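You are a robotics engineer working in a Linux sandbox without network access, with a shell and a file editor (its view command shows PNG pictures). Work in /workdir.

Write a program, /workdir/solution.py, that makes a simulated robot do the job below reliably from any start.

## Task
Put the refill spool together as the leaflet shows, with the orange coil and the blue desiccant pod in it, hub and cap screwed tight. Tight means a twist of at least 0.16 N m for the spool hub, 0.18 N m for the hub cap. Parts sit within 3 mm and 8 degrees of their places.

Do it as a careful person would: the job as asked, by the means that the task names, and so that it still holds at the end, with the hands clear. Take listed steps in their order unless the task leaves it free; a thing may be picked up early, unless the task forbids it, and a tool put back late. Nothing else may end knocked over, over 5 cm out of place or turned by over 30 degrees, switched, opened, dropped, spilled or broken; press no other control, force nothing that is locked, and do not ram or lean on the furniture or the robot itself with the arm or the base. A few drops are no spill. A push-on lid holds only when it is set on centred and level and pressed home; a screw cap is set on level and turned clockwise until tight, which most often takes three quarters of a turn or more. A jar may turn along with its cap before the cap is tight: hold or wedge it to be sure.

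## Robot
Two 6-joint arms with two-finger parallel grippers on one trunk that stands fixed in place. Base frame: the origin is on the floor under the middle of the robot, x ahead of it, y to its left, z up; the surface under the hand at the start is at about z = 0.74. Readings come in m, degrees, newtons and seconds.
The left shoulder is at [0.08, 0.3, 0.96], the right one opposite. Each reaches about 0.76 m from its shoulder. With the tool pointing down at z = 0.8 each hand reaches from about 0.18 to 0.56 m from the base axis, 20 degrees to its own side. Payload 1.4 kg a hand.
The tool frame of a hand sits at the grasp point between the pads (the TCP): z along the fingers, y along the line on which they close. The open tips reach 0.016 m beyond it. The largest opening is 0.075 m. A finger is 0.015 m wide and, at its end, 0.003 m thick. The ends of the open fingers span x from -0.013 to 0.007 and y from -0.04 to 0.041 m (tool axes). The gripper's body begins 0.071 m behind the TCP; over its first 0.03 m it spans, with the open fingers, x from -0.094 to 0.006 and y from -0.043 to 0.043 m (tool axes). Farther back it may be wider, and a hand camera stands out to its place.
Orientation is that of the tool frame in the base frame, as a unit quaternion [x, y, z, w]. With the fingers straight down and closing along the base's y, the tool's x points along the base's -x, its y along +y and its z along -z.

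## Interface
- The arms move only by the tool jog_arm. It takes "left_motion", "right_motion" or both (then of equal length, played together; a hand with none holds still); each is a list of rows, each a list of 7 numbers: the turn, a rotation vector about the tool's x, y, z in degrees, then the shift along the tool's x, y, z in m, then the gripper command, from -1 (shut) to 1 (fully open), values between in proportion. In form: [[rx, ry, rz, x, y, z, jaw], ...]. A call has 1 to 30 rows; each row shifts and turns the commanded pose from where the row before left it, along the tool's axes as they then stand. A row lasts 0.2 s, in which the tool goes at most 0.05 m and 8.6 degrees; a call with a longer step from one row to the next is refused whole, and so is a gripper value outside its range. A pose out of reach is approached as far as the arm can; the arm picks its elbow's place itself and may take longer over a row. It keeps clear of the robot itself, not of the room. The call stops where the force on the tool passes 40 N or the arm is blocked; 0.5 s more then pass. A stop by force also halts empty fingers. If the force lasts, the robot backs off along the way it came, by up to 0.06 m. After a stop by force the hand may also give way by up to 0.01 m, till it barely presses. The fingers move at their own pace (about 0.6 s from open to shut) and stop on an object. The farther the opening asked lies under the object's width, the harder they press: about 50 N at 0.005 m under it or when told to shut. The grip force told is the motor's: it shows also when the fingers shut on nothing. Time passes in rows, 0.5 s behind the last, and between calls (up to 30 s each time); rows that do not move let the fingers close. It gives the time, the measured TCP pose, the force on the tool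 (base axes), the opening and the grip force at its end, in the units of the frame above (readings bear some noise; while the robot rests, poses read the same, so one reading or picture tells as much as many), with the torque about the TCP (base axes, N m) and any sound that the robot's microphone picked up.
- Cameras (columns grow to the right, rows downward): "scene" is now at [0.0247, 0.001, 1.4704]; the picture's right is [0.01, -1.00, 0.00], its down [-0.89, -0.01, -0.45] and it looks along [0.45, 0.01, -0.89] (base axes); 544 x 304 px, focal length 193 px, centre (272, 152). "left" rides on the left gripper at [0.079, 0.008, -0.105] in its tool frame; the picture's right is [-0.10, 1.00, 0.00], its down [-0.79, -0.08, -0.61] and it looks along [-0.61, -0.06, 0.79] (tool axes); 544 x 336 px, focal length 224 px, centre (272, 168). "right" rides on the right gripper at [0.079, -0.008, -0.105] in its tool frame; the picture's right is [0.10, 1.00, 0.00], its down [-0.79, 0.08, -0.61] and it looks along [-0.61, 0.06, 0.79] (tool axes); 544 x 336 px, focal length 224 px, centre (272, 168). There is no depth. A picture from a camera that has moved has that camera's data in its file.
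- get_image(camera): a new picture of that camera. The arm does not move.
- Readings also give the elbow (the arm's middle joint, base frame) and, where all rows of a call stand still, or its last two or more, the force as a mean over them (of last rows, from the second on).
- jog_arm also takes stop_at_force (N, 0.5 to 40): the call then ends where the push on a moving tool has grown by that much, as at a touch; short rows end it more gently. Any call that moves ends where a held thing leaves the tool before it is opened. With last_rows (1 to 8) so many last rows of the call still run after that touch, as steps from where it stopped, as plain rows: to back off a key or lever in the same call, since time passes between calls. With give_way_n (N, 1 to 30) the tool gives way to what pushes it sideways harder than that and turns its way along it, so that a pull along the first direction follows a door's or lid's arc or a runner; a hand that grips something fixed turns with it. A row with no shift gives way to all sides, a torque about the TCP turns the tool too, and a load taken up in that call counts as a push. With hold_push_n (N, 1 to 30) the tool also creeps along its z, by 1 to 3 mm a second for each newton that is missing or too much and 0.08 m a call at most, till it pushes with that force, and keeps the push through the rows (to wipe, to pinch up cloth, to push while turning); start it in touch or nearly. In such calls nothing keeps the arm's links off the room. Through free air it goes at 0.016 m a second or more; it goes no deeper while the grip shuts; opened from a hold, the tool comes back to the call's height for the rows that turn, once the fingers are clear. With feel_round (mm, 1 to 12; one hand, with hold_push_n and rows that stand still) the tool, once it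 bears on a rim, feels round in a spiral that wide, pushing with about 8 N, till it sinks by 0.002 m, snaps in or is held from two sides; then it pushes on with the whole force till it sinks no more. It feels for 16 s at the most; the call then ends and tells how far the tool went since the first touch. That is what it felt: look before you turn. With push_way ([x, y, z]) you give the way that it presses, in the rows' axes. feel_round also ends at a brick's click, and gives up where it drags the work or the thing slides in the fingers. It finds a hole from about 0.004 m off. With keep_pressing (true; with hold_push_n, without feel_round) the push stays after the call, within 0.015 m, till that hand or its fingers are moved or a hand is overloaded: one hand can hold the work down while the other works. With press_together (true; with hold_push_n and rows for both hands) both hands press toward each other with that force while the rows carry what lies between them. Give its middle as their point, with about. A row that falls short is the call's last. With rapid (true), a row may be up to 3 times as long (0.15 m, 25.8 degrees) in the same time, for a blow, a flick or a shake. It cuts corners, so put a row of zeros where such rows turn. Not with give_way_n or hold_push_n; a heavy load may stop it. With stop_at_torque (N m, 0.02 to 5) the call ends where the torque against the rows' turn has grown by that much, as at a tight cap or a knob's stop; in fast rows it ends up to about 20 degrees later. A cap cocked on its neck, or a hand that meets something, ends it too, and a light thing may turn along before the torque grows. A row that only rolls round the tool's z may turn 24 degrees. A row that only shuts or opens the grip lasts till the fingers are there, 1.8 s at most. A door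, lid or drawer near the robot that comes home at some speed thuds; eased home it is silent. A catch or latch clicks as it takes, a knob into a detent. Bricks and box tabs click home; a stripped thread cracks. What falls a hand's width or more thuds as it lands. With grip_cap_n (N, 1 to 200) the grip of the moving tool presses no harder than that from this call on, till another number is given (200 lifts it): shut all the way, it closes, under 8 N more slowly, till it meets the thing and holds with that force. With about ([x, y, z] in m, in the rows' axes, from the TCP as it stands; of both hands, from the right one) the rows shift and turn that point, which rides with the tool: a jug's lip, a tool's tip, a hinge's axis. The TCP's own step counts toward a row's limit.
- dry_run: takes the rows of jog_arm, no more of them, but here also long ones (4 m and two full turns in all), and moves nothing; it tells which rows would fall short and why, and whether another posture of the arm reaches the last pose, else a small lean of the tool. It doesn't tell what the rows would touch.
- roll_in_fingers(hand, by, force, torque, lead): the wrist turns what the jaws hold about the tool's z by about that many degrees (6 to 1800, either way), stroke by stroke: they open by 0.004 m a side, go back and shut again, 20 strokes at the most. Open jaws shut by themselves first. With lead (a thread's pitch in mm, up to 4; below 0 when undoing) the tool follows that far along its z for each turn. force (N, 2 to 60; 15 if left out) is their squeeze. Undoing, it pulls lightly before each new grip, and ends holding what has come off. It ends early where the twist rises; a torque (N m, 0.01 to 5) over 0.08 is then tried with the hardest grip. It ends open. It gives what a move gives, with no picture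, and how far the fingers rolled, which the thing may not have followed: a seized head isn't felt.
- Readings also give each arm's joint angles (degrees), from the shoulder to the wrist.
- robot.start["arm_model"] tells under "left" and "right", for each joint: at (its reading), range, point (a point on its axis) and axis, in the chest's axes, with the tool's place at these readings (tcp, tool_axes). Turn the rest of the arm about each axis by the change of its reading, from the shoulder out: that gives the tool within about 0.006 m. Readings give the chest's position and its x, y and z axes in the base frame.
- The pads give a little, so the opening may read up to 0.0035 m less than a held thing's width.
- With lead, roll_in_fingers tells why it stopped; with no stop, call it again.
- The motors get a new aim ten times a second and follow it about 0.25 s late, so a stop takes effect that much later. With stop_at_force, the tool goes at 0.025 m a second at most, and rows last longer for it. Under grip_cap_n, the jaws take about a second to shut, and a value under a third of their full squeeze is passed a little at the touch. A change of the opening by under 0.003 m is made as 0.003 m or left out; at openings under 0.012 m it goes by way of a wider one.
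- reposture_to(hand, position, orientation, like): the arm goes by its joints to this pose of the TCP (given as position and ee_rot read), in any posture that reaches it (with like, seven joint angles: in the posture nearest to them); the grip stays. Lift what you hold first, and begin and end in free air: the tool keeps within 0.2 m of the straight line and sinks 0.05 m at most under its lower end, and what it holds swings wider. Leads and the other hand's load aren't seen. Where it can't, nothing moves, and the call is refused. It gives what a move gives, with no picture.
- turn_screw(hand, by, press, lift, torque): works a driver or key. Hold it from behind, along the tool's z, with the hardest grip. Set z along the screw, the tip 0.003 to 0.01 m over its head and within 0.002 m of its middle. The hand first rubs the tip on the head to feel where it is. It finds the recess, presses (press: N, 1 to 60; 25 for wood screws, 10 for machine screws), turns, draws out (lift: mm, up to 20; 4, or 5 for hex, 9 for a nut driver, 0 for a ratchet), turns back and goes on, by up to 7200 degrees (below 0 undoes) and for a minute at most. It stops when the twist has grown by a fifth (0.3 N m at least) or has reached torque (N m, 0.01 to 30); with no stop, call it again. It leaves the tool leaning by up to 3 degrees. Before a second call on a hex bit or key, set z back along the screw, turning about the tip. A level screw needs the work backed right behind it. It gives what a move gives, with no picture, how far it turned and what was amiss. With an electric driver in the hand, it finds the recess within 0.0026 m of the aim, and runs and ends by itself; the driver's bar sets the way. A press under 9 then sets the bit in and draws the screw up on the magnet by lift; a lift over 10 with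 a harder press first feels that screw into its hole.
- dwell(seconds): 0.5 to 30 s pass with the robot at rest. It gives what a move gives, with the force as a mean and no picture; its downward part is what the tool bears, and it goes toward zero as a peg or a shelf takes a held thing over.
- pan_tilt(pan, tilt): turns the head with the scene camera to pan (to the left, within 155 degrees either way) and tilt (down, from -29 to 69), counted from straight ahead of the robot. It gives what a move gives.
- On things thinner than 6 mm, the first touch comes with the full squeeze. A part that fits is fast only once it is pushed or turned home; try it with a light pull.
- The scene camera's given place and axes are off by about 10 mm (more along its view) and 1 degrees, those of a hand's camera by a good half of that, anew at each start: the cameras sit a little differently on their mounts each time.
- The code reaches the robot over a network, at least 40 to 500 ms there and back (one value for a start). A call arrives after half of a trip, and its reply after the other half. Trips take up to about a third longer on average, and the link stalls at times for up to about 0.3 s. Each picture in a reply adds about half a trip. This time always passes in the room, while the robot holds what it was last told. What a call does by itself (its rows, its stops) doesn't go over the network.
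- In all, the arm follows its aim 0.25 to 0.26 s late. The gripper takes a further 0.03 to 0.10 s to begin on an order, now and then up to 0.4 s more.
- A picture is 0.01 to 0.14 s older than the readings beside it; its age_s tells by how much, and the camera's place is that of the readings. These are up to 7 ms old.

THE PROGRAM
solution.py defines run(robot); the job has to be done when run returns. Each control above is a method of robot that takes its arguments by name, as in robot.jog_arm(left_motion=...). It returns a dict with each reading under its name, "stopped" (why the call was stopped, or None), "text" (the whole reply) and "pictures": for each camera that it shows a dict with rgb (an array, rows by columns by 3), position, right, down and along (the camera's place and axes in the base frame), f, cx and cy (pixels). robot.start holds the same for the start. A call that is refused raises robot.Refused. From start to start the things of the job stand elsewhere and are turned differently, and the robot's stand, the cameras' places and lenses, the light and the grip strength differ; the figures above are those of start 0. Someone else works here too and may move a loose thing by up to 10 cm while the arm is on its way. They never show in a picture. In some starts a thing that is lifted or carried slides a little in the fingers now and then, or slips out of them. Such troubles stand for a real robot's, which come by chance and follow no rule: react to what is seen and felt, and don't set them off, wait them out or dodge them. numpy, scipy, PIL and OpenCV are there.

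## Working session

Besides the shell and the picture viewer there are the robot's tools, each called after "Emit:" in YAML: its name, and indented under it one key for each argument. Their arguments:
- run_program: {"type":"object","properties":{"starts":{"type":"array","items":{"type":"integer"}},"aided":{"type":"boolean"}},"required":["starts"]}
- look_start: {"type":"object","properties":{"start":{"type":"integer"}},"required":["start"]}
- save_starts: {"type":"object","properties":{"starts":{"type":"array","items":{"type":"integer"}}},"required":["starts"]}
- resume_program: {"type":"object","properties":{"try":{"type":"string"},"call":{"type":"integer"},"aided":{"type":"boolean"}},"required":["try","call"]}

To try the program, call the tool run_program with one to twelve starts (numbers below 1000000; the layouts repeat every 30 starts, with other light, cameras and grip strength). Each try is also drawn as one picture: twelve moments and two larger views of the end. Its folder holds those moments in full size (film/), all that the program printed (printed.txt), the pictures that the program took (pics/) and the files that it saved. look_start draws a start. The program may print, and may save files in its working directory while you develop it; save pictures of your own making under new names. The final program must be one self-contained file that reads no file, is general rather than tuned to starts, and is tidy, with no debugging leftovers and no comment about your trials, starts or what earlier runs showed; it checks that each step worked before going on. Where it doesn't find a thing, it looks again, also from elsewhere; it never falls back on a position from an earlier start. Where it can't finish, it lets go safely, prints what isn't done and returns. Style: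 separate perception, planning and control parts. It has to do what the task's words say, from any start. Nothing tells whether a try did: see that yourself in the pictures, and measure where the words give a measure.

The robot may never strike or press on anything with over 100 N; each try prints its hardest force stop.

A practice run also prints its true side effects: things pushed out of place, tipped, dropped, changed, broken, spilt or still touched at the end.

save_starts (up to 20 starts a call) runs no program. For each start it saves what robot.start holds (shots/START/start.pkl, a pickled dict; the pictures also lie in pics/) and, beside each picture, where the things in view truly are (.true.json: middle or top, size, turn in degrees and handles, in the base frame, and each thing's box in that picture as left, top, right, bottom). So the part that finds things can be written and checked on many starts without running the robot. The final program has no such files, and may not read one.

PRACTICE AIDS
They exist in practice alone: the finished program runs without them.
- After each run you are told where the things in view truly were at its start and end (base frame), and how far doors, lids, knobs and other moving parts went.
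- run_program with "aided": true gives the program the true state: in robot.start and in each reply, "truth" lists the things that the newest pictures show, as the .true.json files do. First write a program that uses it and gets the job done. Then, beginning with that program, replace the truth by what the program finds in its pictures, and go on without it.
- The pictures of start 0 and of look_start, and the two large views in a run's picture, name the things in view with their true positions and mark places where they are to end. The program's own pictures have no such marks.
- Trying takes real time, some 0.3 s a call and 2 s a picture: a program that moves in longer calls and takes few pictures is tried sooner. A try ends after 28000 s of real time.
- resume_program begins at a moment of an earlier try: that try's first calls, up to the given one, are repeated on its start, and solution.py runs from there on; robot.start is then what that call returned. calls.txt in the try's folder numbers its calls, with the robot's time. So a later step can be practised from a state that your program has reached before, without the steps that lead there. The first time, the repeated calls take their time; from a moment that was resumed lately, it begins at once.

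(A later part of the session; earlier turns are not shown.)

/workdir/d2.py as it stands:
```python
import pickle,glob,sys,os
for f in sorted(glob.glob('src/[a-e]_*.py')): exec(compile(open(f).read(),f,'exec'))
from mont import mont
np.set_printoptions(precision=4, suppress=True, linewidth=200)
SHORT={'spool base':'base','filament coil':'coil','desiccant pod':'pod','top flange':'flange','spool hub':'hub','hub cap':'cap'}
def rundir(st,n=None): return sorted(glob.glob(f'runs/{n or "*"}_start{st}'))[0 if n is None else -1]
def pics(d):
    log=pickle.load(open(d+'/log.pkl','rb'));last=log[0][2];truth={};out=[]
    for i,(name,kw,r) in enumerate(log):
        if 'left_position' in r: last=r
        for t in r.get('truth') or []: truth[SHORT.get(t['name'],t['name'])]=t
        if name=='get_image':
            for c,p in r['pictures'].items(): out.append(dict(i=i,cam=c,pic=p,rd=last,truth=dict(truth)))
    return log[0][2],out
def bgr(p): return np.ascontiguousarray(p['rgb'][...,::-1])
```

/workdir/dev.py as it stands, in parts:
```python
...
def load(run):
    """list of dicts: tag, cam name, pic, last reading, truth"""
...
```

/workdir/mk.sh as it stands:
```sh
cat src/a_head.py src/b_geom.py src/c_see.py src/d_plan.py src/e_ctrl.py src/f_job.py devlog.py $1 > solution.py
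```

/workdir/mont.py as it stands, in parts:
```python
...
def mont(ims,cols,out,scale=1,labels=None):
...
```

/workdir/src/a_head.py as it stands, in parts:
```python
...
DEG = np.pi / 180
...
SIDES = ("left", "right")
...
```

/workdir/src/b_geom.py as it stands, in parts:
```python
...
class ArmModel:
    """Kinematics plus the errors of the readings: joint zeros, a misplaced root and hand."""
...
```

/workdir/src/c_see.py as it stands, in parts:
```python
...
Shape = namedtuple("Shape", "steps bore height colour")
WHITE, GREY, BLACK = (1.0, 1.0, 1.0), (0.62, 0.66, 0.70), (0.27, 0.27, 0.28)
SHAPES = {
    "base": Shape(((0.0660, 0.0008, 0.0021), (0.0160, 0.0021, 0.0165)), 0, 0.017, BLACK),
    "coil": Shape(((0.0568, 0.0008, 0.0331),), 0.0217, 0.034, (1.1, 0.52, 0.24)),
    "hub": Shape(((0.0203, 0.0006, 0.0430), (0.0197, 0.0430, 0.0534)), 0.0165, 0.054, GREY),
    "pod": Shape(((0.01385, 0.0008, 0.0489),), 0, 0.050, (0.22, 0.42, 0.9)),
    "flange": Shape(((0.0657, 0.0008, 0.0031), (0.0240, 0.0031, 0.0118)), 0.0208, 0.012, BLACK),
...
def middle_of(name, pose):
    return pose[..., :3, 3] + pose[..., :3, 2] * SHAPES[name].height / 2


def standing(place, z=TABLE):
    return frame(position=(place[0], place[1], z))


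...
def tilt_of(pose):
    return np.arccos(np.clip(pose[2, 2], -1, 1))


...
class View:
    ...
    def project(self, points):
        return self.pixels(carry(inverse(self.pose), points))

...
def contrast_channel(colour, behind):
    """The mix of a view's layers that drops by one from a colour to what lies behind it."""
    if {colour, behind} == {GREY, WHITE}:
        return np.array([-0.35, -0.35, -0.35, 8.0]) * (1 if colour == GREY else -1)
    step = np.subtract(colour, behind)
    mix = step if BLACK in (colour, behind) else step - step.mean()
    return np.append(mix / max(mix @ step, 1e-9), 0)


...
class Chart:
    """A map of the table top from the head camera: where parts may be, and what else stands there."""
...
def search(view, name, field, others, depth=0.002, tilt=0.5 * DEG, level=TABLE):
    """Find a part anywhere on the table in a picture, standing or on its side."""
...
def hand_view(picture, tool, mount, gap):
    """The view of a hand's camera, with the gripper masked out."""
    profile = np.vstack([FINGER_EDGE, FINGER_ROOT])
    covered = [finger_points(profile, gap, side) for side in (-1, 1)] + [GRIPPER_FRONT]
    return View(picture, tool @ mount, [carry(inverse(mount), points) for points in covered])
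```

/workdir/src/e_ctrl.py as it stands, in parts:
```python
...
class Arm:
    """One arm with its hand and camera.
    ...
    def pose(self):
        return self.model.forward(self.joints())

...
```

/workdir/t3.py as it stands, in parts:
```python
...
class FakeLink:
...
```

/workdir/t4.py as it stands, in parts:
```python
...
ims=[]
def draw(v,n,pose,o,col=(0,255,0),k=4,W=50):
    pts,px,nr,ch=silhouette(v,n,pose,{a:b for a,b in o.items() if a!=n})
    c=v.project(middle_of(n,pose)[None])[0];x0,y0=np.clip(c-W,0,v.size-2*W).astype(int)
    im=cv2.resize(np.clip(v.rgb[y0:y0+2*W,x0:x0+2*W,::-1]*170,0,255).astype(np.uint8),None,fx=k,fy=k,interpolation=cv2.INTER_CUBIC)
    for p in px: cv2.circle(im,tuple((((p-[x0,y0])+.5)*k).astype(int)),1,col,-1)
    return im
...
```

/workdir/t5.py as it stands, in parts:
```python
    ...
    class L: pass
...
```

```bash
cd /workdir && cat src/f_job.py
```

```text
# ======================================================================================
# The job
# ======================================================================================

WIDE = ("base", "coil", "flange")
SEATS = {"base": 0.0, "coil": 0.0037, "hub": 0.008, "pod": 0.017, "flange": 0.038, "cap": 0.050}
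TRIAL_OFFSETS = np.vstack([np.zeros(2)] + [radius * about(2, np.arange(count) * 2 * np.pi / count)[:, :2, 0]
                                           for radius, count in ((0.0015, 5), (0.003, 7))])
LIGHT_PRESS, FIRM_PRESS = 13.0, 27.0
WEIGHTS = {"base": 0.4, "coil": 2.0, "hub": 0.3, "pod": 0.2, "flange": 0.4, "cap": 0.1}


def is_clear(sighting, support=0.7, count=25):
    return sighting is not None and sighting.support >= support and sighting.count >= count


class Workshop:
    """The robot at its table: it knows where the parts are and can move them."""

    def __init__(self, robot):
        self.link = Link(robot)
        self.arms = {side: Arm(self.link, side) for side in SIDES}
        self.poses, self.chart, self.head_error = {}, None, np.zeros(3)
        self.unsure = {"hub"}
        self.stack, self.idle_twists = [], {side: [] for side in SIDES}

    @property
    def planner(self):
        return Planner({side: arm.model for side, arm in self.arms.items()}, self.chart, self.poses)

    # ---- getting about

    def go(self, arm, goal):
        other = self.arms[SIDES[arm.side == "left"]]
        if apart(other.pose(), parked(other.side))[0] > 0.05:
            self.travel(other, parked(other.side))
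        self.travel(arm, goal)

    def travel(self, arm, goal):
        held = (arm.held, arm.hold) if arm.held else None
        way = self.planner.way(arm.side, arm.pose(), goal, arm.gap(), held)
        arm.follow(way[:-1] + [blend(way[-2], goal, 0.6), goal])

    def park(self):
        for arm in self.arms.values():
            if apart(arm.pose(), parked(arm.side))[0] > 0.05:
                if self.chart:
                    self.travel(arm, parked(arm.side))
                else:
                    arm.slide(parked(arm.side), 0.03)

    # ---- looking

    def head_view(self, picture):
        return View(picture, shifted(given_pose(picture), self.head_error))

    def prepare(self):
        self.park()
        self.link.call("pan_tilt", pan=0, tilt=56)
        picture = self.link.picture("scene")
        places = survey(self.head_view(picture), SHAPES, Chart.X < 0.85)
        self.poses.update({name: standing(place) for name, place in places.items()})
        self.chart = Chart(self.head_view(picture), self.poses)
        spots = self.calibrate_arms()
        self.head_error[:2] = np.mean([spots[name] - places[name] for name in spots], axis=0)
        self.poses.update({name: standing(spots.get(name, place + self.head_error[:2])) for name, place in places.items()})
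        self.chart = Chart(self.head_view(picture), self.poses)

    def calibrate_arms(self):
        names = [name for name in WIDE if name in self.poses]
        pictures = []
        for side, arm in self.arms.items():
            own = []
            for tool in self.planner.calibration_views(side, names):
                self.go(arm, tool)
                own.append(arm.snapshot())
            arm.mount = fit_mount([picture for picture, _ in own], arm.gap(), arm.given_mount)
            pictures += [(arm, *shot) for shot in own]
        places = {name: self.poses[name][:2, 3] for name in names}
        for rough in (True, False):
            shots = []
            for arm, picture, q in pictures:
                view = arm.view_of(picture, q)
                others = {**self.poses, **{name: standing(place) for name, place in places.items()}}
                for name in names:
                    if rough:
                        near = np.hypot(Chart.X - places[name][0], Chart.Y - places[name][1]) < 0.085
                        sighting = search(view, name, near, {}, 0.025, 4 * DEG)
                    else:
                        spread = spread_on_table(others[name], 0.003, 0.003, DEG)
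                        sighting = trace(view, name, others[name], spread, others, (5, 3, 2, 2))
                    if is_clear(sighting, count=60):
                        shots.append((arm.side, q, arm.mount, sighting))
            models, places, misses = calibrate(self.planner.models, shots, places)
            note("calibrated", len(shots), np.percentile(misses, [50, 90, 100]).round(1))
            for side, model in models.items():
                self.arms[side].model = model
        return places

    def surroundings(self, arm, view):
        """The poses of all parts at the moment of a view, the one in the hand included."""
        held = {arm.held: view.pose @ inverse(arm.mount) @ arm.hold} if arm.held else {}
        return {**self.poses, **held}

    def sight(self, arm, view, name, slack=0.004):
        guess = self.poses[name]
        sighting = trace(view, name, guess, spread_on_table(guess, slack, 0.0015, 0.3 * DEG), self.surroundings(arm, view))
        note("sight", name, sighting, guess)
        return sighting if is_clear(sighting) else None

    def spot(self, arm, name):
        """Look for a loose part from where the hand is, and note its pose if it shows."""
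        view = arm.look()
        sighting = name not in self.unsure and self.sight(arm, view, name)
        if not sighting:
            sighting = search(view, name, self.chart.field, self.surroundings(arm, view))
            note("sight", name, sighting, self.poses[name])
            if is_clear(sighting) and name in ROLLERS and (name == "hub" or tilt_of(sighting.pose) > 45 * DEG):
                self.unsure.add(name)
        if is_clear(sighting):
            self.poses[name] = sighting.pose
        return view if is_clear(sighting) else None

    def view_from(self, point, distance, across=np.zeros(3), sides=SIDES):
        side, tool = self.planner.close_view(point, distance, across, sides)
        self.arms[side].opening = Arm.FULL_GAP
        self.go(self.arms[side], tool)
        return self.arms[side]

    def find(self, name):
        """Find a loose part again: from farther off, else with the head camera."""
        if self.spot(self.view_from(middle_of(name, self.poses[name]), 0.22), name):
            return
        self.park()
        loose = [other for other in SHAPES if other not in self.stack]
        places = survey(self.head_view(self.link.picture("scene")), loose, self.chart.field)
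        if name in places:
            self.poses[name] = standing(places[name])
            if self.spot(self.view_from(middle_of(name, self.poses[name]), 0.16), name):
                return
        raise Trouble(f"the {name} is not to be found")

    def locate(self, arm, name):
        """Look at a loose part anew and tell whether it is still about where it was."""
        was = middle_of(name, self.poses[name])
        if not self.spot(arm, name):
            self.find(name)
            return False
        return np.linalg.norm(middle_of(name, self.poses[name]) - was) < 0.008 and name not in self.unsure

    def examine(self, name):
        """Make out how a part lies and which of its ends is which."""
        self.find(name)
        for distance in (0.09, 0.075, 0.11):
            pose = self.poses[name]
            view = self.spot(self.view_from(middle_of(name, pose), distance, pose[:3, 2]), name)
            marks = view and thread_marks(view, self.poses[name])
            note("marks", marks)
            if marks and max(marks) > 2.5 * min(marks):
                if marks[0] > marks[1]:
                    self.poses[name] = reversed_part(name, self.poses[name])
                return self.unsure.discard(name)
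        raise Trouble(f"the ends of the {name} can't be told apart")

    def check_hold(self, arm, spread=(0.002, 0.0007, 0.001, 1 * DEG, 2 * DEG)):
        """Measure how the part sits in the fingers."""
        view = arm.look()
        others = self.surroundings(arm, view)
        sighting = trace(view, arm.held, others[arm.held], spread, others)
        note("hold", arm.held, sighting, others[arm.held])
        if not arm.is_holding():
            raise Trouble(f"the {arm.held} has slipped from the fingers")
        if is_clear(sighting, 0.6):
            arm.hold = arm.mount @ inverse(view.pose) @ sighting.pose
        return view

    # ---- handling

    def tool_at(self, pose, hold, like):
        """The tool pose for a hold on a part at this pose, spun about its axis to be most like another."""
        local = inverse(pose) @ like @ hold
        spin = np.arctan2(local[1, 0] - local[0, 1], local[0, 0] + local[1, 1])
        return pose @ frame(about(2, spin)) @ inverse(hold)

    def grip(self, arm, name, hold, like):
        """Lower the open fingers round a part and close them on it."""
        tool = self.tool_at(self.poses[name], hold, like)
        arm.slide(tool, 0.005)
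        error = arm.settle(tool, within=0.001, tries=4)
        gap = arm.shut(GRIPS[name].force)
        note("grip", name, error * 1000, gap, self.link.readings[arm.side + "_finger_force"])
        if abs(gap - GRIPS[name].width) > 0.005:
            raise Trouble(f"the fingers did not close on the {name}")
        arm.held, arm.hold = name, inverse(arm.pose()) @ self.tool_at(self.poses.pop(name), hold, arm.pose()) @ hold

    def pick(self, name, plan):
        """Take a loose part, unless it turns out to lie otherwise than planned for."""
        arm, grip = self.arms[plan.side], GRIPS[name]
        arm.opening = arm.FULL_GAP
        self.go(arm, backed_off(plan.pick))
        if not self.locate(arm, name):
            return False
        above = grip.depth + 0.012 if abs(self.poses[name][2, 2]) > 0.7 else 0.04
        arm.opening = grip.opening
        arm.slide(raised(self.tool_at(self.poses[name], plan.hold, plan.pick), above), learn=True)
        if not self.locate(arm, name):
            return False
        self.grip(arm, name, plan.hold, plan.pick)
        arm.weight = WEIGHTS[name]
        arm.slide(raised(arm.pose(), 0.03))
        self.check_hold(arm)
        return True

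    def release(self, arm, rise=0.05):
        name, arm.weight = arm.held, 0.0
        arm.bear_down(*(8, 0) * (name in ("hub", "cap") and name in self.stack), 0)
        self.poses[name], arm.held = arm.part_pose(), None
        arm.set_opening(GRIPS[name].opening)
        if rise:
            arm.slide(raised(arm.pose(), rise))

    def set_down(self, arm, target, like):
        """Put the held part on the table."""
        name = arm.held
        self.go(arm, raised(self.tool_at(target, arm.hold, like), 0.03))
        self.check_hold(arm)
        tool = self.tool_at(target, arm.hold, like)
        arm.slide(raised(tool, 0.004), 0.005)
        arm.settle(raised(tool, 0.003), arm.hold[:3, 3], 0.002, 2)
        arm.slide(raised(tool, -0.002), 0.003)
        note("down", name, (arm.part_pose() - target)[:3, 3] * 1000)
        self.release(arm)
        self.poses[name] = target

    def fetch(self, name, targets, penalties=0, sides=SIDES, leans=TOP_LEANS):
        """Take a part so that it can be set at one of the targets; if need be, shift it first."""
        for _ in range(10):
            if name in self.unsure:
                self.examine(name)
            pose = self.poses[name]
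            direct = tilt_of(pose) < 45 * DEG and self.planner.transfer(name, pose, targets, penalties, sides, self.stack, leans)
            plan = direct or self.planner.approach(name, targets[0][:2, 3], sides, leans)
            if not plan:
                raise Trouble(f"no hand can take the {name}")
            arm = self.arms[plan.side]
            note("plan", name, plan.side, bool(direct), plan.cost, (arm.model.backward(plan.pick) / DEG).round(), (arm.model.backward(plan.place) / DEG).round())
            if self.pick(name, plan):
                if direct:
                    return arm, plan
                self.set_down(arm, plan.target, plan.place)
        raise Trouble(f"the {name} could not be taken")

    def recover(self):
        """After a mishap, empty the hands and lift them."""
        for arm in self.arms.values():
            name = arm.held
            if arm.is_holding():
                arm.slide(raised(arm.pose(), 0.04))
                places, spare = self.planner.spots(name, 0.015)
                raise NotImplementedError
            elif name:
                self.poses[name] = standing(arm.part_pose()[:2, 3])
                arm.held, arm.weight = None, 0.0
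                arm.opening = arm.FULL_GAP
                arm.slide(raised(arm.pose(), 0.05))
                self.find(name)
            elif arm.pose()[2, 3] < TABLE + 0.1:
                arm.set_opening(arm.FULL_GAP)
                arm.slide(raised(arm.pose(), 0.05))

    def attempt(self, step, tries=4):
        for left in reversed(range(tries)):
            try:
                return step()
            except Trouble as trouble:
                note("TROUBLE", trouble)
                if not left:
                    raise
                self.recover()

    # ---- the steps

    def seat(self, name):
        return standing(self.poses["base"][:2, 3], TABLE + SEATS[name])

    def screwing_sides(self):
        return [side for side in SIDES if self.planner.screwing_strain(side, self.poses["base"][:2, 3]) < 4]

    def check_stack(self, arm, view=None):
        view = view or arm.look()
        for name in self.stack:
            sighting = name != arm.held and self.sight(arm, view, name)
            if sighting:
                self.poses[name] = sighting.pose

    def place_base(self):
        targets, costs = self.planner.building_spots()
        note("spots", costs[0], costs.min(), targets[costs.argmin()][:2, 3])
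        if costs[0] > costs.min() + 1:
            arm, plan = self.fetch("base", targets, 2 * costs)
            self.set_down(arm, plan.target, plan.place)
            self.locate(arm, "base")
        self.stack.append("base")

    def place_coil(self):
        arm, plan = self.fetch("coil", self.seat("coil")[None])
        self.go(arm, raised(self.tool_at(self.seat("coil"), arm.hold, plan.place), 0.035))
        self.check_stack(arm, self.check_hold(arm))
        self.set_down(arm, self.seat("coil"), plan.place)
        self.stack.append("coil")
        self.check_stack(arm)

    def insert(self, name, rim, end, **reach):
        """Fetch a part and lower it past a rim of the stack, until its bottom is at the height end."""
        arm, plan = self.fetch(name, self.seat(name)[None], **reach)
        like = plan.place

        def tool(height, offset=(0, 0)):
            return self.tool_at(standing(self.poses["base"][:2, 3] + offset, TABLE + height), arm.hold, like)

        self.go(arm, tool(max(rim, self.stack_top()) + 0.015))
        for offset in TRIAL_OFFSETS:
            self.check_stack(arm, self.check_hold(arm))
            arm.slide(tool(rim + 0.005, offset), 0.004)
            error = arm.settle(tool(rim + 0.004, offset), arm.hold[:3, 3])
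            arm.slide(tool(rim - 0.010, offset), 0.002)
            depth = TABLE + rim - arm.part_pose()[2, 3]
            note("insert", name, offset, error * 1000, depth * 1000, tr(name, "base"))
            if depth > 0.004:
                break
            arm.slide(tool(max(rim, self.stack_top()) + 0.008, offset), 0.004)
        else:
            raise Trouble(f"the {name} does not go in")
        arm.slide(tool(end, offset), 0.003)
        note("in", name, (arm.part_pose()[2, 3] - TABLE) * 1000)
        self.stack.append(name)
        arm.weight = 0.0
        return arm

    def stack_top(self):
        return max(SEATS[name] + SHAPES[name].height for name in self.stack)

    def take_anew(self, arm, name):
        """Let go of a screwed part, swing the hand back and grip again; tells the turn now possible."""
        hold = hold_for(name, SCREW_LEANS[1])
        if arm.held:
            self.release(arm, 0)
        self.poses[name] = raised(self.seat(name), 0.002)
        first, angle = self.planner.stroke(arm.side, name, self.poses[name], hold, self.stack)
        back = arm.model.backward(first)[5] - arm.joints()[5]
        now = self.tool_at(self.poses[name], hold, arm.pose()) @ hold
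        arm.follow(now @ frame(about(2, np.linspace(0, back, 25)[1:])) @ inverse(hold))
        self.check_stack(arm)
        self.poses[name] = raised(self.seat(name), 0.002)
        self.grip(arm, name, hold, first)
        return angle

    def screw(self, arm, name):
        """Turn a part clockwise until the twist shows that it is tight."""
        first, angle = self.planner.stroke(arm.side, name, self.seat(name), arm.hold, self.stack)
        angle += arm.joints()[5] - arm.model.backward(first)[5]
        idle, snug = self.idle_twists[arm.side], False
        for _ in range(9):
            if not snug:
                snug, angle = self.run_down(arm, angle, idle)
            if snug and angle > 45 * DEG:
                if self.tighten(arm, angle, np.median(idle)):
                    self.release(arm)
                    return self.check_stack(arm)
                snug = False
            angle = self.take_anew(arm, name)
        raise Trouble(f"the {name} does not get tight")

    def run_down(self, arm, angle, idle):
        """Turn under a light push until the thread resists; tells if it did and the turn left."""
        arm.bear_down(7, LIGHT_PRESS, LIGHT_PRESS)
        path = arm.orbit(arm.part_pose()[:3, 3], -np.arange(5 * DEG, angle + 0.01, 5 * DEG))
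        for done in range(0, len(path), 5):
            arm.follow(path[done:done + 5], LIGHT_PRESS)
            twist = arm.twist(LIGHT_PRESS)
            note("run", arm.joints()[5] / DEG, twist, (arm.part_pose()[2, 3] - TABLE) * 1000)
            if len(idle) > 2 and twist > np.median(idle) + 0.09:
                return True, angle - (done + 5) * 5 * DEG
            idle.append(twist)
        return False, 0.0

    def tighten(self, arm, angle, idle):
        """Push so hard that the table holds the base, and turn on in small steps."""
        arm.bear_down(*np.array([0.5, 0.7, 0.9, 1, 1]) * FIRM_PRESS)
        twists = []
        for pose in arm.orbit(arm.part_pose()[:3, 3], -np.arange(4 * DEG, min(angle, 70 * DEG), 4 * DEG)):
            arm.follow([pose], FIRM_PRESS)
            twists.append(arm.twist(FIRM_PRESS) - idle)
            self.link.picture(arm.side); note("tight", twists[-1], tr(arm.held, "base"))
            if twists[-1] > 0.4 or sum(twist > 0.24 for twist in twists) >= 3:
                return True
        return False

    def fit_hub(self):
        self.screw(self.insert("hub", 0.038, 0.010, sides=self.screwing_sides(), leans=SCREW_LEANS), "hub")

    def place_pod(self):
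        arm = self.insert("pod", 0.062, 0.026)
        self.release(arm)
        self.poses["pod"] = self.seat("pod")
        self.check_stack(arm)

    def place_flange(self):
        arm = self.insert("flange", 0.062, 0.036)
        self.release(arm)
        self.poses["flange"] = self.seat("flange")
        self.check_stack(arm)

    def fit_cap(self):
        self.screw(self.insert("cap", 0.062, 0.052, sides=self.screwing_sides(), leans=SCREW_LEANS), "cap")
```

```bash
cd /workdir && cat devlog.py exp9.py exp10.py
```

```text
import pickle, traceback
np.set_printoptions(precision=2, suppress=True, linewidth=200)
LOG=[];TRUTH={};OUT=open('out.txt','w');SPY=[]
SHORT={'spool base':'base','filament coil':'coil','desiccant pod':'pod','top flange':'flange','spool hub':'hub','hub cap':'cap'}
class Spy:
    def __init__(s,robot):
        s.r=robot;s.start=robot.start;s.Refused=robot.Refused;s.n=0;s.t=0;s.note('start',{},robot.start);SPY.append(s)
    def note(s,name,kw,rep):
        for t in rep.get('truth') or []: TRUTH[SHORT.get(t['name'],t['name'])]=t
        s.t=rep.get('time',s.t)
        LOG.append((name,kw,rep))
        if rep.get('stopped'): note('STOPPED',name,rep['stopped'])
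        for k in rep:
            if 'sound' in k or 'hear' in k: note('SOUND',k,rep[k])
        return rep
    def __getattr__(s,name):
        def f(**kw):
            s.n+=1
            return s.note(name,kw,getattr(s.r,name)(**kw))
        return f
def save(): pickle.dump(LOG,open('log.pkl','wb'))
def note(*a):
    a=list(a)
    if a[0] in('sight','hold'):
        g,guess=a[2],a[3];a=a[:2]
        if g is None: a.append('none')
        else:
            d=offset_between(guess,g.pose) if a[0]=='hold' else np.r_[(g.pose-guess)[:3,3],offset_between(guess,g.pose)[3:]]
            a+=['s%.2f n%d'%(g.support,g.count),(d*[1e3,1e3,1e3,57.3,57.3]).round(1),'at',(middle_of(g.name,g.pose)*1000).round(1)]
            if g.name in TRUTH: a+=['err',((middle_of(g.name,g.pose)-TRUTH[g.name]['centre'])*1000).round(),'tilt',TRUTH[g.name]['tilt']]
            draw(g,a[0])
    print('%d %.0fs'%(SPY[-1].n,SPY[-1].t),*[round(float(x),4) if isinstance(x,float) else x for x in a],file=OUT,flush=True)
def draw(g,tag):
    v=g.view;im=cv2.resize(np.clip(v.rgb[...,::-1]*170,0,255).astype(np.uint8),None,fx=2,fy=2,interpolation=cv2.INTER_CUBIC)
    for p in silhouette(v,g.name,g.pose,{})[1]: cv2.circle(im,tuple(((p+.5)*2).astype(int)),1,(0,255,0),-1)
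    cv2.imwrite('v%03d_%s_%s.jpg'%(SPY[-1].n,tag,g.name),im)
def dump(w,name):
    d=dict(poses=w.poses,chart=w.chart,head_error=w.head_error,arms={s:{k:v for k,v in a.__dict__.items() if k!='link'} for s,a in w.arms.items()})
    def plain(x):
        if isinstance(x,dict): return {k:plain(v) for k,v in x.items()}
        if isinstance(x,(Chart,Kinematics,ArmModel)): return ('OBJ',type(x).__name__,plain(x.__dict__))
        return x
    d.update({k:v for k,v in w.__dict__.items() if k not in d and k!='link'})
    pickle.dump(plain(d),open(name+'.pkl','wb'));note('DUMP',name)

def restore(robot,path):
    d=pickle.load(open(path,'rb'))
    def back(x):
        if isinstance(x,dict): return {k:back(v) for k,v in x.items()}
        if isinstance(x,tuple) and len(x)==3 and isinstance(x[0],str) and x[0]=='OBJ':
            o=object.__new__(globals()[x[1]]);o.__dict__.update(back(x[2]));return o
        return x
    d=back(d);w=object.__new__(Workshop);w.link=Link(Spy(robot));arms=d.pop('arms');w.__dict__.update(d);w.arms={}
    for s,a in arms.items():
        w.arms[s]=object.__new__(Arm);w.arms[s].__dict__.update(a);w.arms[s].link=w.link
    return w
def tr(*names): return ' '.join('%s %s y%s t%s'%(n,(np.array(TRUTH[n]['centre'])*1000).round(1),TRUTH[n].get('yaw'),TRUTH[n].get('tilt')) for n in names if n in TRUTH)
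def wrench(arm):
    q=arm.joints();a=arm.kinematics.backward(arm.aim);p=arm.kinematics.forward(q)[:3,3]
    J=np.array([arm.kinematics.joint_torques(q,p,e[:3],e[3:]) for e in np.eye(6)]).T
    return np.linalg.solve(J,(a-q)*arm.STIFFNESS)
def run(robot):
    w=Workshop(Spy(robot))
    try:
        w.prepare();note({n:((p[:2,3]-TRUTH[n]['centre'][:2])*1000).round() for n,p in w.poses.items()})
        for step in (w.place_base,w.place_coil,w.fit_hub,w.place_pod,w.place_flange,w.fit_cap): w.attempt(step);dump(w,step.__name__)
        w.park()
    except Exception: note(traceback.format_exc())
    finally: save()
def run(robot):
    w=restore(robot,'/workdir/runs/016_start1/hover.pkl');arm=w.arms['left'];like=arm.pose();rim=.038;r=.0203
    try:
      for mode in 'C':
        for err in [(0,0),(2,0),(0,2),(-2,0),(0,-2),(2,2),(-2,-2),(2,-2),(-2,2),(3.5,0),(0,3.5),(-3.5,0),(0,-3.5),(3,3),(-3,-3),(3,-3),(-3,3)]:
            w.check_stack(arm,w.check_hold(arm))
            pose=w.tool_at(standing(w.poses['coil'][:2,3]+np.array(err)/1000,TABLE+rim),arm.hold,like)@arm.hold
            u=unit(like[:3,1]*[1,1,0]);P=pose[:3,3]+r*u;v=np.cross(UP,u)
            def tool(a,dx,dz): return frame(turn(np.cross(UP,u)*a*DEG),P+(dx*u+dz*UP)/1000)@shifted(pose,-P)@inverse(arm.hold)
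            def st(t): 
                p=arm.part_pose();note((mode,err) if t=='above' else '',t,(np.array([u,v,UP])@(carry(p@inverse(pose),P[None])[0]-P)*1000).round(1),tr('hub','coil') if t=='end' else '')
            pt=(inverse(tool(0,0,0))@np.r_[P,1])[:3]
            arm.slide(tool(16,-6,5),.004);arm.settle(tool(16,-6,2),pt,.001,4);st('above')
            arm.slide(tool(16,-6,-3.3),.002);st('dip')
            arm.slide(tool(16,5,-3.5),.0015);st('slid')
            arm.follow([tool(16*(1-s),5-2*s,-3.5-5*s) for s in np.linspace(0,1,20)]);st('up')
            arm.slide(tool(0,0,-14),.002)
            st('end')
            arm.slide(tool(0,0,10),.004)
    except Exception: note(traceback.format_exc())
    finally: save()
```

```bash
cd /workdir && ls runs | tail -8; ls runs/022_start1 | head -80; tail -30 runs/022_start1/out.txt | cut -c1-200; cat t4.py; cat mont.py
```

```text
019_start1
020_start1
021_start1
022_start1
023_start1
024_start1
025_start1
026_start1
calls.txt
film
film.png
fit_hub.pkl
log.pkl
out.txt
pics
place_base.pkl
place_coil.pkl
printed.txt
solution.py
v044_sight_coil.jpg
v046_sight_coil.jpg
v054_hold_coil.jpg
v056_hold_coil.jpg
v056_sight_base.jpg
v058_hold_coil.jpg
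v065_sight_base.jpg
v065_sight_coil.jpg
v067_sight_hub.jpg
v069_sight_hub.jpg
v071_sight_hub.jpg
v073_sight_hub.jpg
v080_hold_hub.jpg
v082_hold_hub.jpg
v091_sight_hub.jpg
v093_sight_hub.jpg
v099_hold_hub.jpg
v101_hold_hub.jpg
v108_sight_hub.jpg
v110_sight_hub.jpg
v116_hold_hub.jpg
v118_hold_hub.jpg
v118_sight_base.jpg
v118_sight_coil.jpg
v128_hold_hub.jpg
v128_sight_base.jpg
v128_sight_coil.jpg
v137_hold_hub.jpg
v137_sight_base.jpg
v137_sight_coil.jpg
v147_hold_hub.jpg
v147_sight_base.jpg
v147_sight_coil.jpg
v157_hold_hub.jpg
v157_sight_base.jpg
v157_sight_coil.jpg
v167_hold_hub.jpg
v167_sight_base.jpg
v167_sight_coil.jpg
v177_hold_hub.jpg
v177_sight_base.jpg
v177_sight_coil.jpg
v181_hold_hub.jpg
v181_sight_base.jpg
v181_sight_coil.jpg
v189_hold_hub.jpg
v189_sight_base.jpg
v189_sight_coil.jpg
v199_hold_hub.jpg
v199_sight_base.jpg
v199_sight_coil.jpg
v221_sight_base.jpg
v221_sight_coil.jpg
v221_sight_hub.jpg
v242_sight_base.jpg
v242_sight_coil.jpg
v242_sight_hub.jpg
v266_sight_base.jpg
v266_sight_coil.jpg
v266_sight_hub.jpg
v290_sight_base.jpg
v290_sight_coil.jpg
v290_sight_hub.jpg
v324_sight_base.jpg
v324_sight_coil.jpg
v324_sight_hub.jpg
v327_sight_pod.jpg
v329_sight_pod.jpg
v333_sight_pod.jpg
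351 727s sight pod none
353 731s sight pod s0.61 n62 [-5.   5.2  1.2  0.   0.2] at [ 399.1 -134.8  766.2] err [-11.   1.   1.] tilt 0
353 731s sight pod none
357 742s sight pod s0.59 n60 [-5.4  5.1  1.1 -0.1  0. ] at [ 398.6 -134.9  766.1] err [-11.   1.   1.] tilt 0
357 742s sight pod s0.59 n60 [-5.7  5.   1.6 -0.1  0.1] at [ 398.4 -135.   766.6] err [-12.   1.   2.] tilt 0
357 742s TROUBLE the pod is not to be found
357 742s Traceback (most recent call last):
  File "solution.py", line 1621, in run
    for step in (w.place_base,w.place_coil,w.fit_hub,w.place_pod,w.place_flange,w.fit_cap): w.attempt(step);dump(w,step.__name__)
                                                                                            ~~~~~~~~~^^^^^^
  File "solution.py", line 1412, in attempt
    return step()
  File "solution.py", line 1541, in place_pod
    arm = self.insert("pod", 0.062, 0.026)
  File "solution.py", line 1453, in insert
    arm, plan = self.fetch(name, self.seat(name)[None], **reach)
                ~~~~~~~~~~^^^^^^^^^^^^^^^^^^^^^^^^^^^^^^^^^^^^^^
  File "solution.py", line 1385, in fetch
    if self.pick(name, plan):
       ~~~~~~~~~^^^^^^^^^^^^
  File "solution.py", line 1339, in pick
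    if not self.locate(arm, name):
           ~~~~~~~~~~~^^^^^^^^^^^
  File "solution.py", line 1285, in locate
    self.find(name)
    ~~~~~~~~~^^^^^^
  File "solution.py", line 1279, in find
    raise Trouble(f"the {name} is not to be found")
<run_path>.Trouble: the pod is not to be found

from d2 import *
from t3 import FakeLink
ims=[]
def draw(v,n,pose,o,col=(0,255,0),k=4,W=50):
    pts,px,nr,ch=silhouette(v,n,pose,{a:b for a,b in o.items() if a!=n})
    c=v.project(middle_of(n,pose)[None])[0];x0,y0=np.clip(c-W,0,v.size-2*W).astype(int)
    im=cv2.resize(np.clip(v.rgb[y0:y0+2*W,x0:x0+2*W,::-1]*170,0,255).astype(np.uint8),None,fx=k,fy=k,interpolation=cv2.INTER_CUBIC)
    for p in px: cv2.circle(im,tuple((((p-[x0,y0])+.5)*k).astype(int)),1,col,-1)
    return im
if __name__=='__main__':
  out=[]
  for st in range(30,60):
    s,P=pics(rundir(st));C=pickle.load(open(f'tmp/cal{st}.pkl','rb'));L=FakeLink(s);A={h:Arm(L,h) for h in SIDES}
    for h in SIDES: A[h].model=ArmModel(A[h].kinematics,C['errors'][h])
    o={n:standing(x) for n,x in C['spots'].items()};line='';T=P[-1]['truth'];off=np.mean([C['spots'][n]-T[n]['centre'][:2] for n in C['spots']],0)
    for p in P[2:]:
        h=p['cam'];L.readings=p['rd'];v=hand_view(p['pic'],A[h].pose(),C['M'][h],.075)
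        c=np.r_[T['hub']['centre'][:2]+off,.76];u=v.project(c[None])[0];d=np.linalg.norm(c-v.pose[:3,3])
        if d>.3 or abs(u[0]-272)>150 or not 35<u[1]<125: continue
        g=search(v,'hub',np.hypot(Chart.X-c[0],Chart.Y-c[1])<.13,o)
        if g is None: line+=' NONE';out.append([st]+[np.nan]*7);continue
        m=thread_marks(v,g.pose);ps=g.pose if m[1]>m[0] else reversed_part('hub',g.pose)
        g=trace(v,'hub',ps,spread_on_table(ps,.003),o,(2,2))
        yaw=wrap(np.arctan2(g.pose[1,2],g.pose[0,2])-T['hub']['yaw']*DEG)/DEG
        out.append([st,yaw,*((middle_of('hub',g.pose)-c)*1000),g.support,min(m)*100,max(m)*100])
        if len(ims)<12 and (abs(g.pose[2,2])>.5 or g.support<.75 or max(m)<2*min(m) or st%10==0): ims.append(draw(v,'hub',g.pose,o))
  out=np.array(out);np.save('tmp/hub.npy',out)
  print(len(out),np.isnan(out[:,1]).sum());o=out[~np.isnan(out[:,1])]
  print(np.percentile(o[:,2:],[0,10,50,90,100],axis=0).round(2))
  print(' '.join(f'{int(s)}:'+','.join('%d'%y for y in o[o[:,0]==s,1]) for s in range(30,60)))
  print(np.sort(o[:,7]/o[:,6]).round(1)[:15])
  mont(ims,4,'tmp/m.png')
import sys,cv2,numpy as np
def mont(ims,cols,out,scale=1,labels=None):
    ims=[cv2.resize(i,None,fx=scale,fy=scale,interpolation=cv2.INTER_CUBIC) if scale!=1 else i.copy() for i in ims]
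    H=max(i.shape[0] for i in ims);W=max(i.shape[1] for i in ims)
    rows=(len(ims)+cols-1)//cols
    M=np.zeros((rows*H,cols*W,3),np.uint8)
    for k,i in enumerate(ims):
        if labels: cv2.putText(i,str(labels[k]),(4,14),0,0.5,(0,255,255),1)
        M[k//cols*H:k//cols*H+i.shape[0],k%cols*W:k%cols*W+i.shape[1]]=i
    cv2.imwrite(out,M)
if __name__=='__main__':
    cols=int(sys.argv[1]);sc=float(sys.argv[2]);fs=sys.argv[3:]
    mont([cv2.imread(f) for f in fs],cols,'tmp/m.png',sc,[f.split('/')[-1] for f in fs])
```

```bash
cd /workdir && cat d2.py t3.py; ls runs/022_start1/*pod*; python3 mont.py 2 0.7 runs/022_start1/v327_sight_pod.jpg runs/022_start1/v329_sight_pod.jpg runs/022_start1/v353_sight_pod.jpg runs/022_start1/v357_sight_pod.jpg
```

```text
import pickle,glob,sys,os
for f in sorted(glob.glob('src/[a-e]_*.py')): exec(compile(open(f).read(),f,'exec'))
from mont import mont
np.set_printoptions(precision=4, suppress=True, linewidth=200)
SHORT={'spool base':'base','filament coil':'coil','desiccant pod':'pod','top flange':'flange','spool hub':'hub','hub cap':'cap'}
def rundir(st,n=None): return sorted(glob.glob(f'runs/{n or "*"}_start{st}'))[0 if n is None else -1]
def pics(d):
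    log=pickle.load(open(d+'/log.pkl','rb'));last=log[0][2];truth={};out=[]
    for i,(name,kw,r) in enumerate(log):
        if 'left_position' in r: last=r
        for t in r.get('truth') or []: truth[SHORT.get(t['name'],t['name'])]=t
        if name=='get_image':
            for c,p in r['pictures'].items(): out.append(dict(i=i,cam=c,pic=p,rd=last,truth=dict(truth)))
    return log[0][2],out
def bgr(p): return np.ascontiguousarray(p['rgb'][...,::-1])
from d2 import *
import time
class FakeLink:
    def __init__(s,start): s.robot=s;s.start=start;s.readings=start
def process(st):
    t0=time.time()
    s,P=pics(rundir(st));v=View(P[0]['pic'],given_pose(P[0]['pic']));pl=survey(v,SHAPES,Chart.X<.85);ch=Chart(v,{n:standing(x) for n,x in pl.items()})
    L=FakeLink(s);A={h:Arm(L,h) for h in SIDES};M={};F=[];line=''
    for h in SIDES:
        ps=[p for p in P if p['cam']==h][1:]
        L.readings=ps[0]['rd'];nom=inverse(A[h].read_pose())@given_pose(ps[0]['pic'])
        try: M[h]=fit_mount([p['pic'] for p in ps],A[h].gap(),nom)
        except Trouble as e: line+=' MOUNTFAIL';M[h]=nom
        line+=f' m{((M[h]-nom)[:3,3]*1000).round().astype(int)}'
        for p in ps: L.readings=p['rd'];F.append((h,A[h].joints(),p))
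    big=('base','coil','flange');shots=[]
    for h,q,p in F:
        v=hand_view(p['pic'],A[h].model.forward(q),M[h],.075)
        for n in big:
            g=search(v,n,np.hypot(Chart.X-pl[n][0],Chart.Y-pl[n][1])<.085,{},.025,4*DEG)
            if g and g.count>60 and g.support>.7: shots.append((h,q,M[h],g))
    n1=len(shots);t1=time.time()
    models,spots,err=calibrate({h:A[h].model for h in SIDES},shots,{n:pl[n] for n in big})
    shots=[];e1=err
    for h,q,p in F:
        v=hand_view(p['pic'],models[h].forward(q),M[h],.075);o={n:standing(spots.get(n,pl[n])) for n in pl}
        for n in big:
            g=trace(v,n,o[n],spread_on_table(o[n],.003,.003,1*DEG),o,(5,3,2,2))
            if g and g.count>60 and g.support>.7: shots.append((h,q,M[h],g))
    models,spots,err=calibrate(models,shots,spots)
    T=P[-1]['truth'];e=np.array([spots[n]-T[n]['centre'][:2] for n in big])*1000
    print(st,line,n1,'%.1f %.1f|'%(np.median(e1),e1.max()),[sum(s[0]==h for s in shots) for h in SIDES],'%.1f %.1f'%(np.median(err),err.max()),'off',e.mean(0).round(),'rel',abs(e-e.mean(0)).max().round(1),'t %.0f %.0f'%(t1-t0,time.time()-t1),flush=True)
    pickle.dump(dict(M=M,errors={h:models[h].errors for h in SIDES},spots=spots,pl=pl),open(f'tmp/cal{st}.pkl','wb'))
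if __name__=='__main__':
    for st in map(int,sys.argv[1:]): process(st)
runs/022_start1/v327_sight_pod.jpg
runs/022_start1/v329_sight_pod.jpg
runs/022_start1/v333_sight_pod.jpg
runs/022_start1/v335_sight_pod.jpg
runs/022_start1/v337_sight_pod.jpg
runs/022_start1/v341_sight_pod.jpg
runs/022_start1/v343_sight_pod.jpg
runs/022_start1/v345_sight_pod.jpg
runs/022_start1/v349_sight_pod.jpg
runs/022_start1/v351_sight_pod.jpg
runs/022_start1/v353_sight_pod.jpg
runs/022_start1/v357_sight_pod.jpg
```

View /workdir/tmp/m.png

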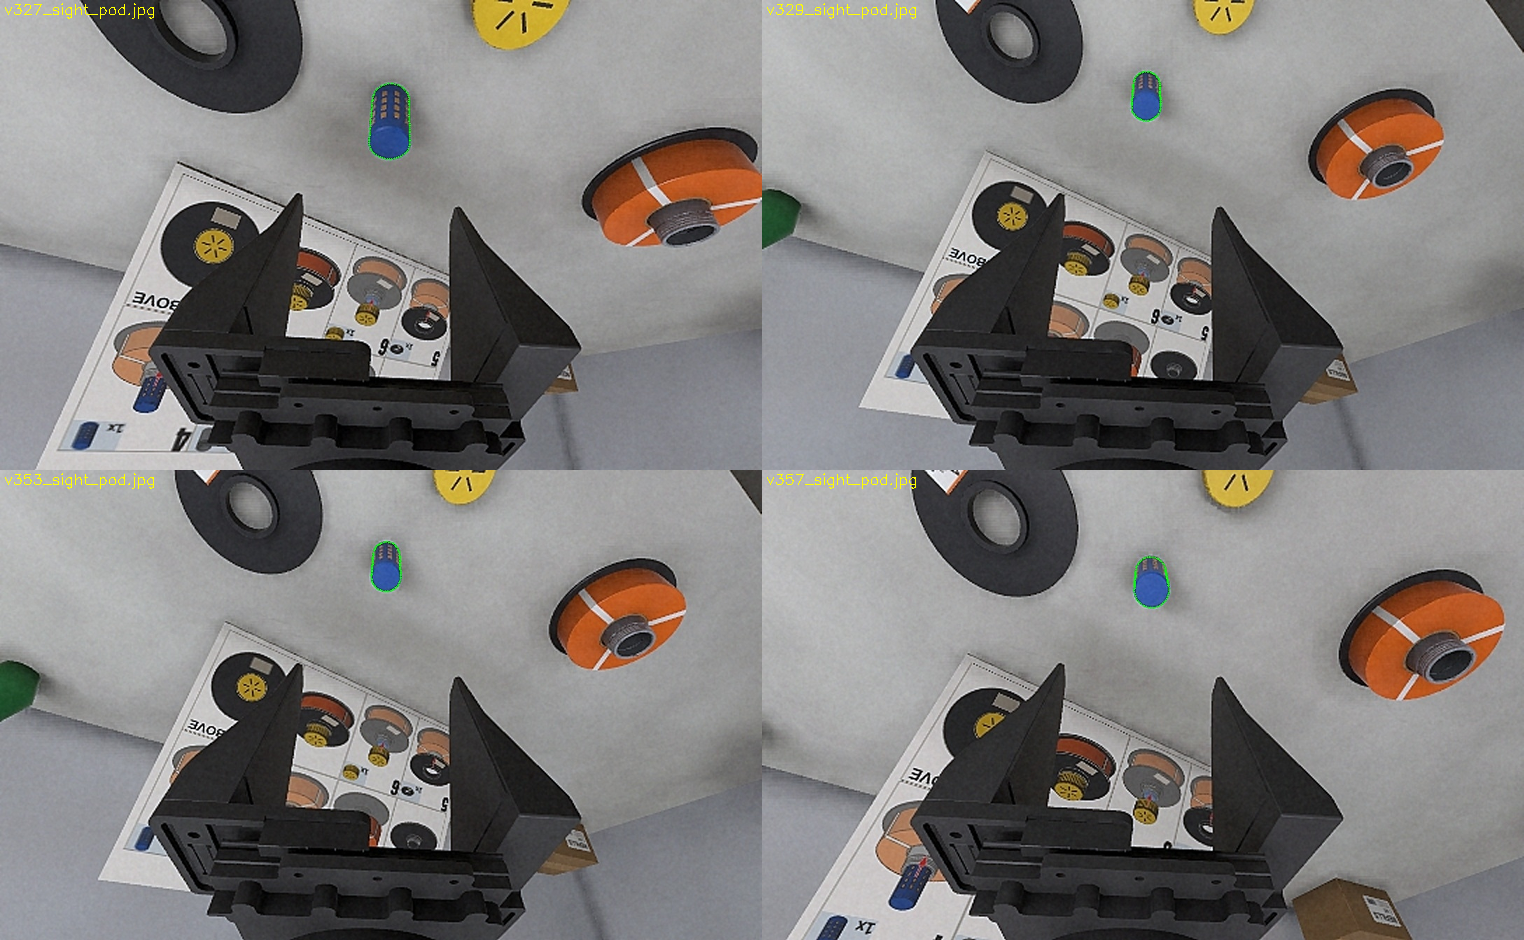

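```bash
cd /workdir && python3 - <<'E'
import re
s=open('src/c_see.py').read()
s=s.replace('''WHITE, GREY, BLACK = (1.0, 1.0, 1.0), (0.62, 0.66, 0.70), (0.27, 0.27, 0.28)''','''WHITE, GREY, BLACK, BLUE = (1.0, 1.0, 1.0), (0.62, 0.66, 0.70), (0.27, 0.27, 0.28), (0.22, 0.36, 0.7)''')
s=s.replace('''0.050, (0.22, 0.42, 0.9)),''','''0.050, BLUE),''')
s=s.replace('''    mix = step if BLACK in (colour, behind) else step - step.mean()
''','''    mix = step - step.mean() * (0 if BLACK in (colour, behind) else 0.6 if BLUE in (colour, behind) else 1)
''')
open('src/c_see.py','w').write(s)
E
cat > t6.py <<'E'
from d2 import *
from t3 import FakeLink
from t4 import draw
name=sys.argv[1];out=[];ims=[]
for st in range(30,60):
    s,P=pics(rundir(st));C=pickle.load(open(f'tmp/cal{st}.pkl','rb'));L=FakeLink(s);A={h:Arm(L,h) for h in SIDES}
    for h in SIDES: A[h].model=ArmModel(A[h].kinematics,C['errors'][h])
    o={n:standing(x) for n,x in C['spots'].items()};T=P[-1]['truth'];off=np.mean([C['spots'][n]-T[n]['centre'][:2] for n in C['spots']],0)
    k=0
    for p in P[2:]:
        h=p['cam'];L.readings=p['rd'];v=hand_view(p['pic'],A[h].pose(),C['M'][h],.075)
        c=np.r_[T[name]['centre'][:2]+off,.74+SHAPES[name].height/2];u=v.project(c[None])[0];d=np.linalg.norm(c-v.pose[:3,3])
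        if d>.33 or abs(u[0]-272)>180 or not 30<u[1]<125 or k>2: continue
        k+=1
        g=search(v,name,np.hypot(Chart.X-c[0],Chart.Y-c[1])<.13,o)
        if g is None: out.append([st]+[np.nan]*6);ims.append(draw(v,name,standing(c),o,(0,0,255)));continue
        out.append([st,tilt_of(g.pose)/DEG,*((middle_of(name,g.pose)-c)*1000),g.support,g.count])
        if abs(g.pose[2,2])<.5 or g.support<.8: ims.append(draw(v,name,g.pose,o))
out=np.array(out)
print(name,len(out),np.isnan(out[:,1]).sum());o=out[~np.isnan(out[:,1])]
print(np.percentile(o[:,1:],[0,10,50,90,100],axis=0).round(2))
if ims: mont(ims[:12],4,f'tmp/m{name}.png')
E
(python3 t6.py pod & python3 t6.py cap; wait)
```

```text
cap 19 0
[[ 0.07 -3.93 -3.26 -2.14  0.87 75.  ]
 [ 0.09 -2.17 -2.85 -0.86  0.96 81.  ]
 [ 0.22  0.01 -0.13  1.1   1.   88.  ]
 [ 0.34  1.26  1.87  2.43  1.   89.2 ]
 [ 0.41  1.89  1.97  3.24  1.   90.  ]]
pod 33 12
[[  0.25  -3.38 -21.1  -15.16   0.52  52.  ]
 [ 89.68  -0.9  -14.96 -11.23   0.53  53.  ]
 [ 89.96   7.13   0.2   -8.23   0.58  57.  ]
 [ 90.1   19.59  21.33  -5.07   0.66  67.  ]
 [ 90.22  25.02  33.51   2.68   1.   102.  ]]
```

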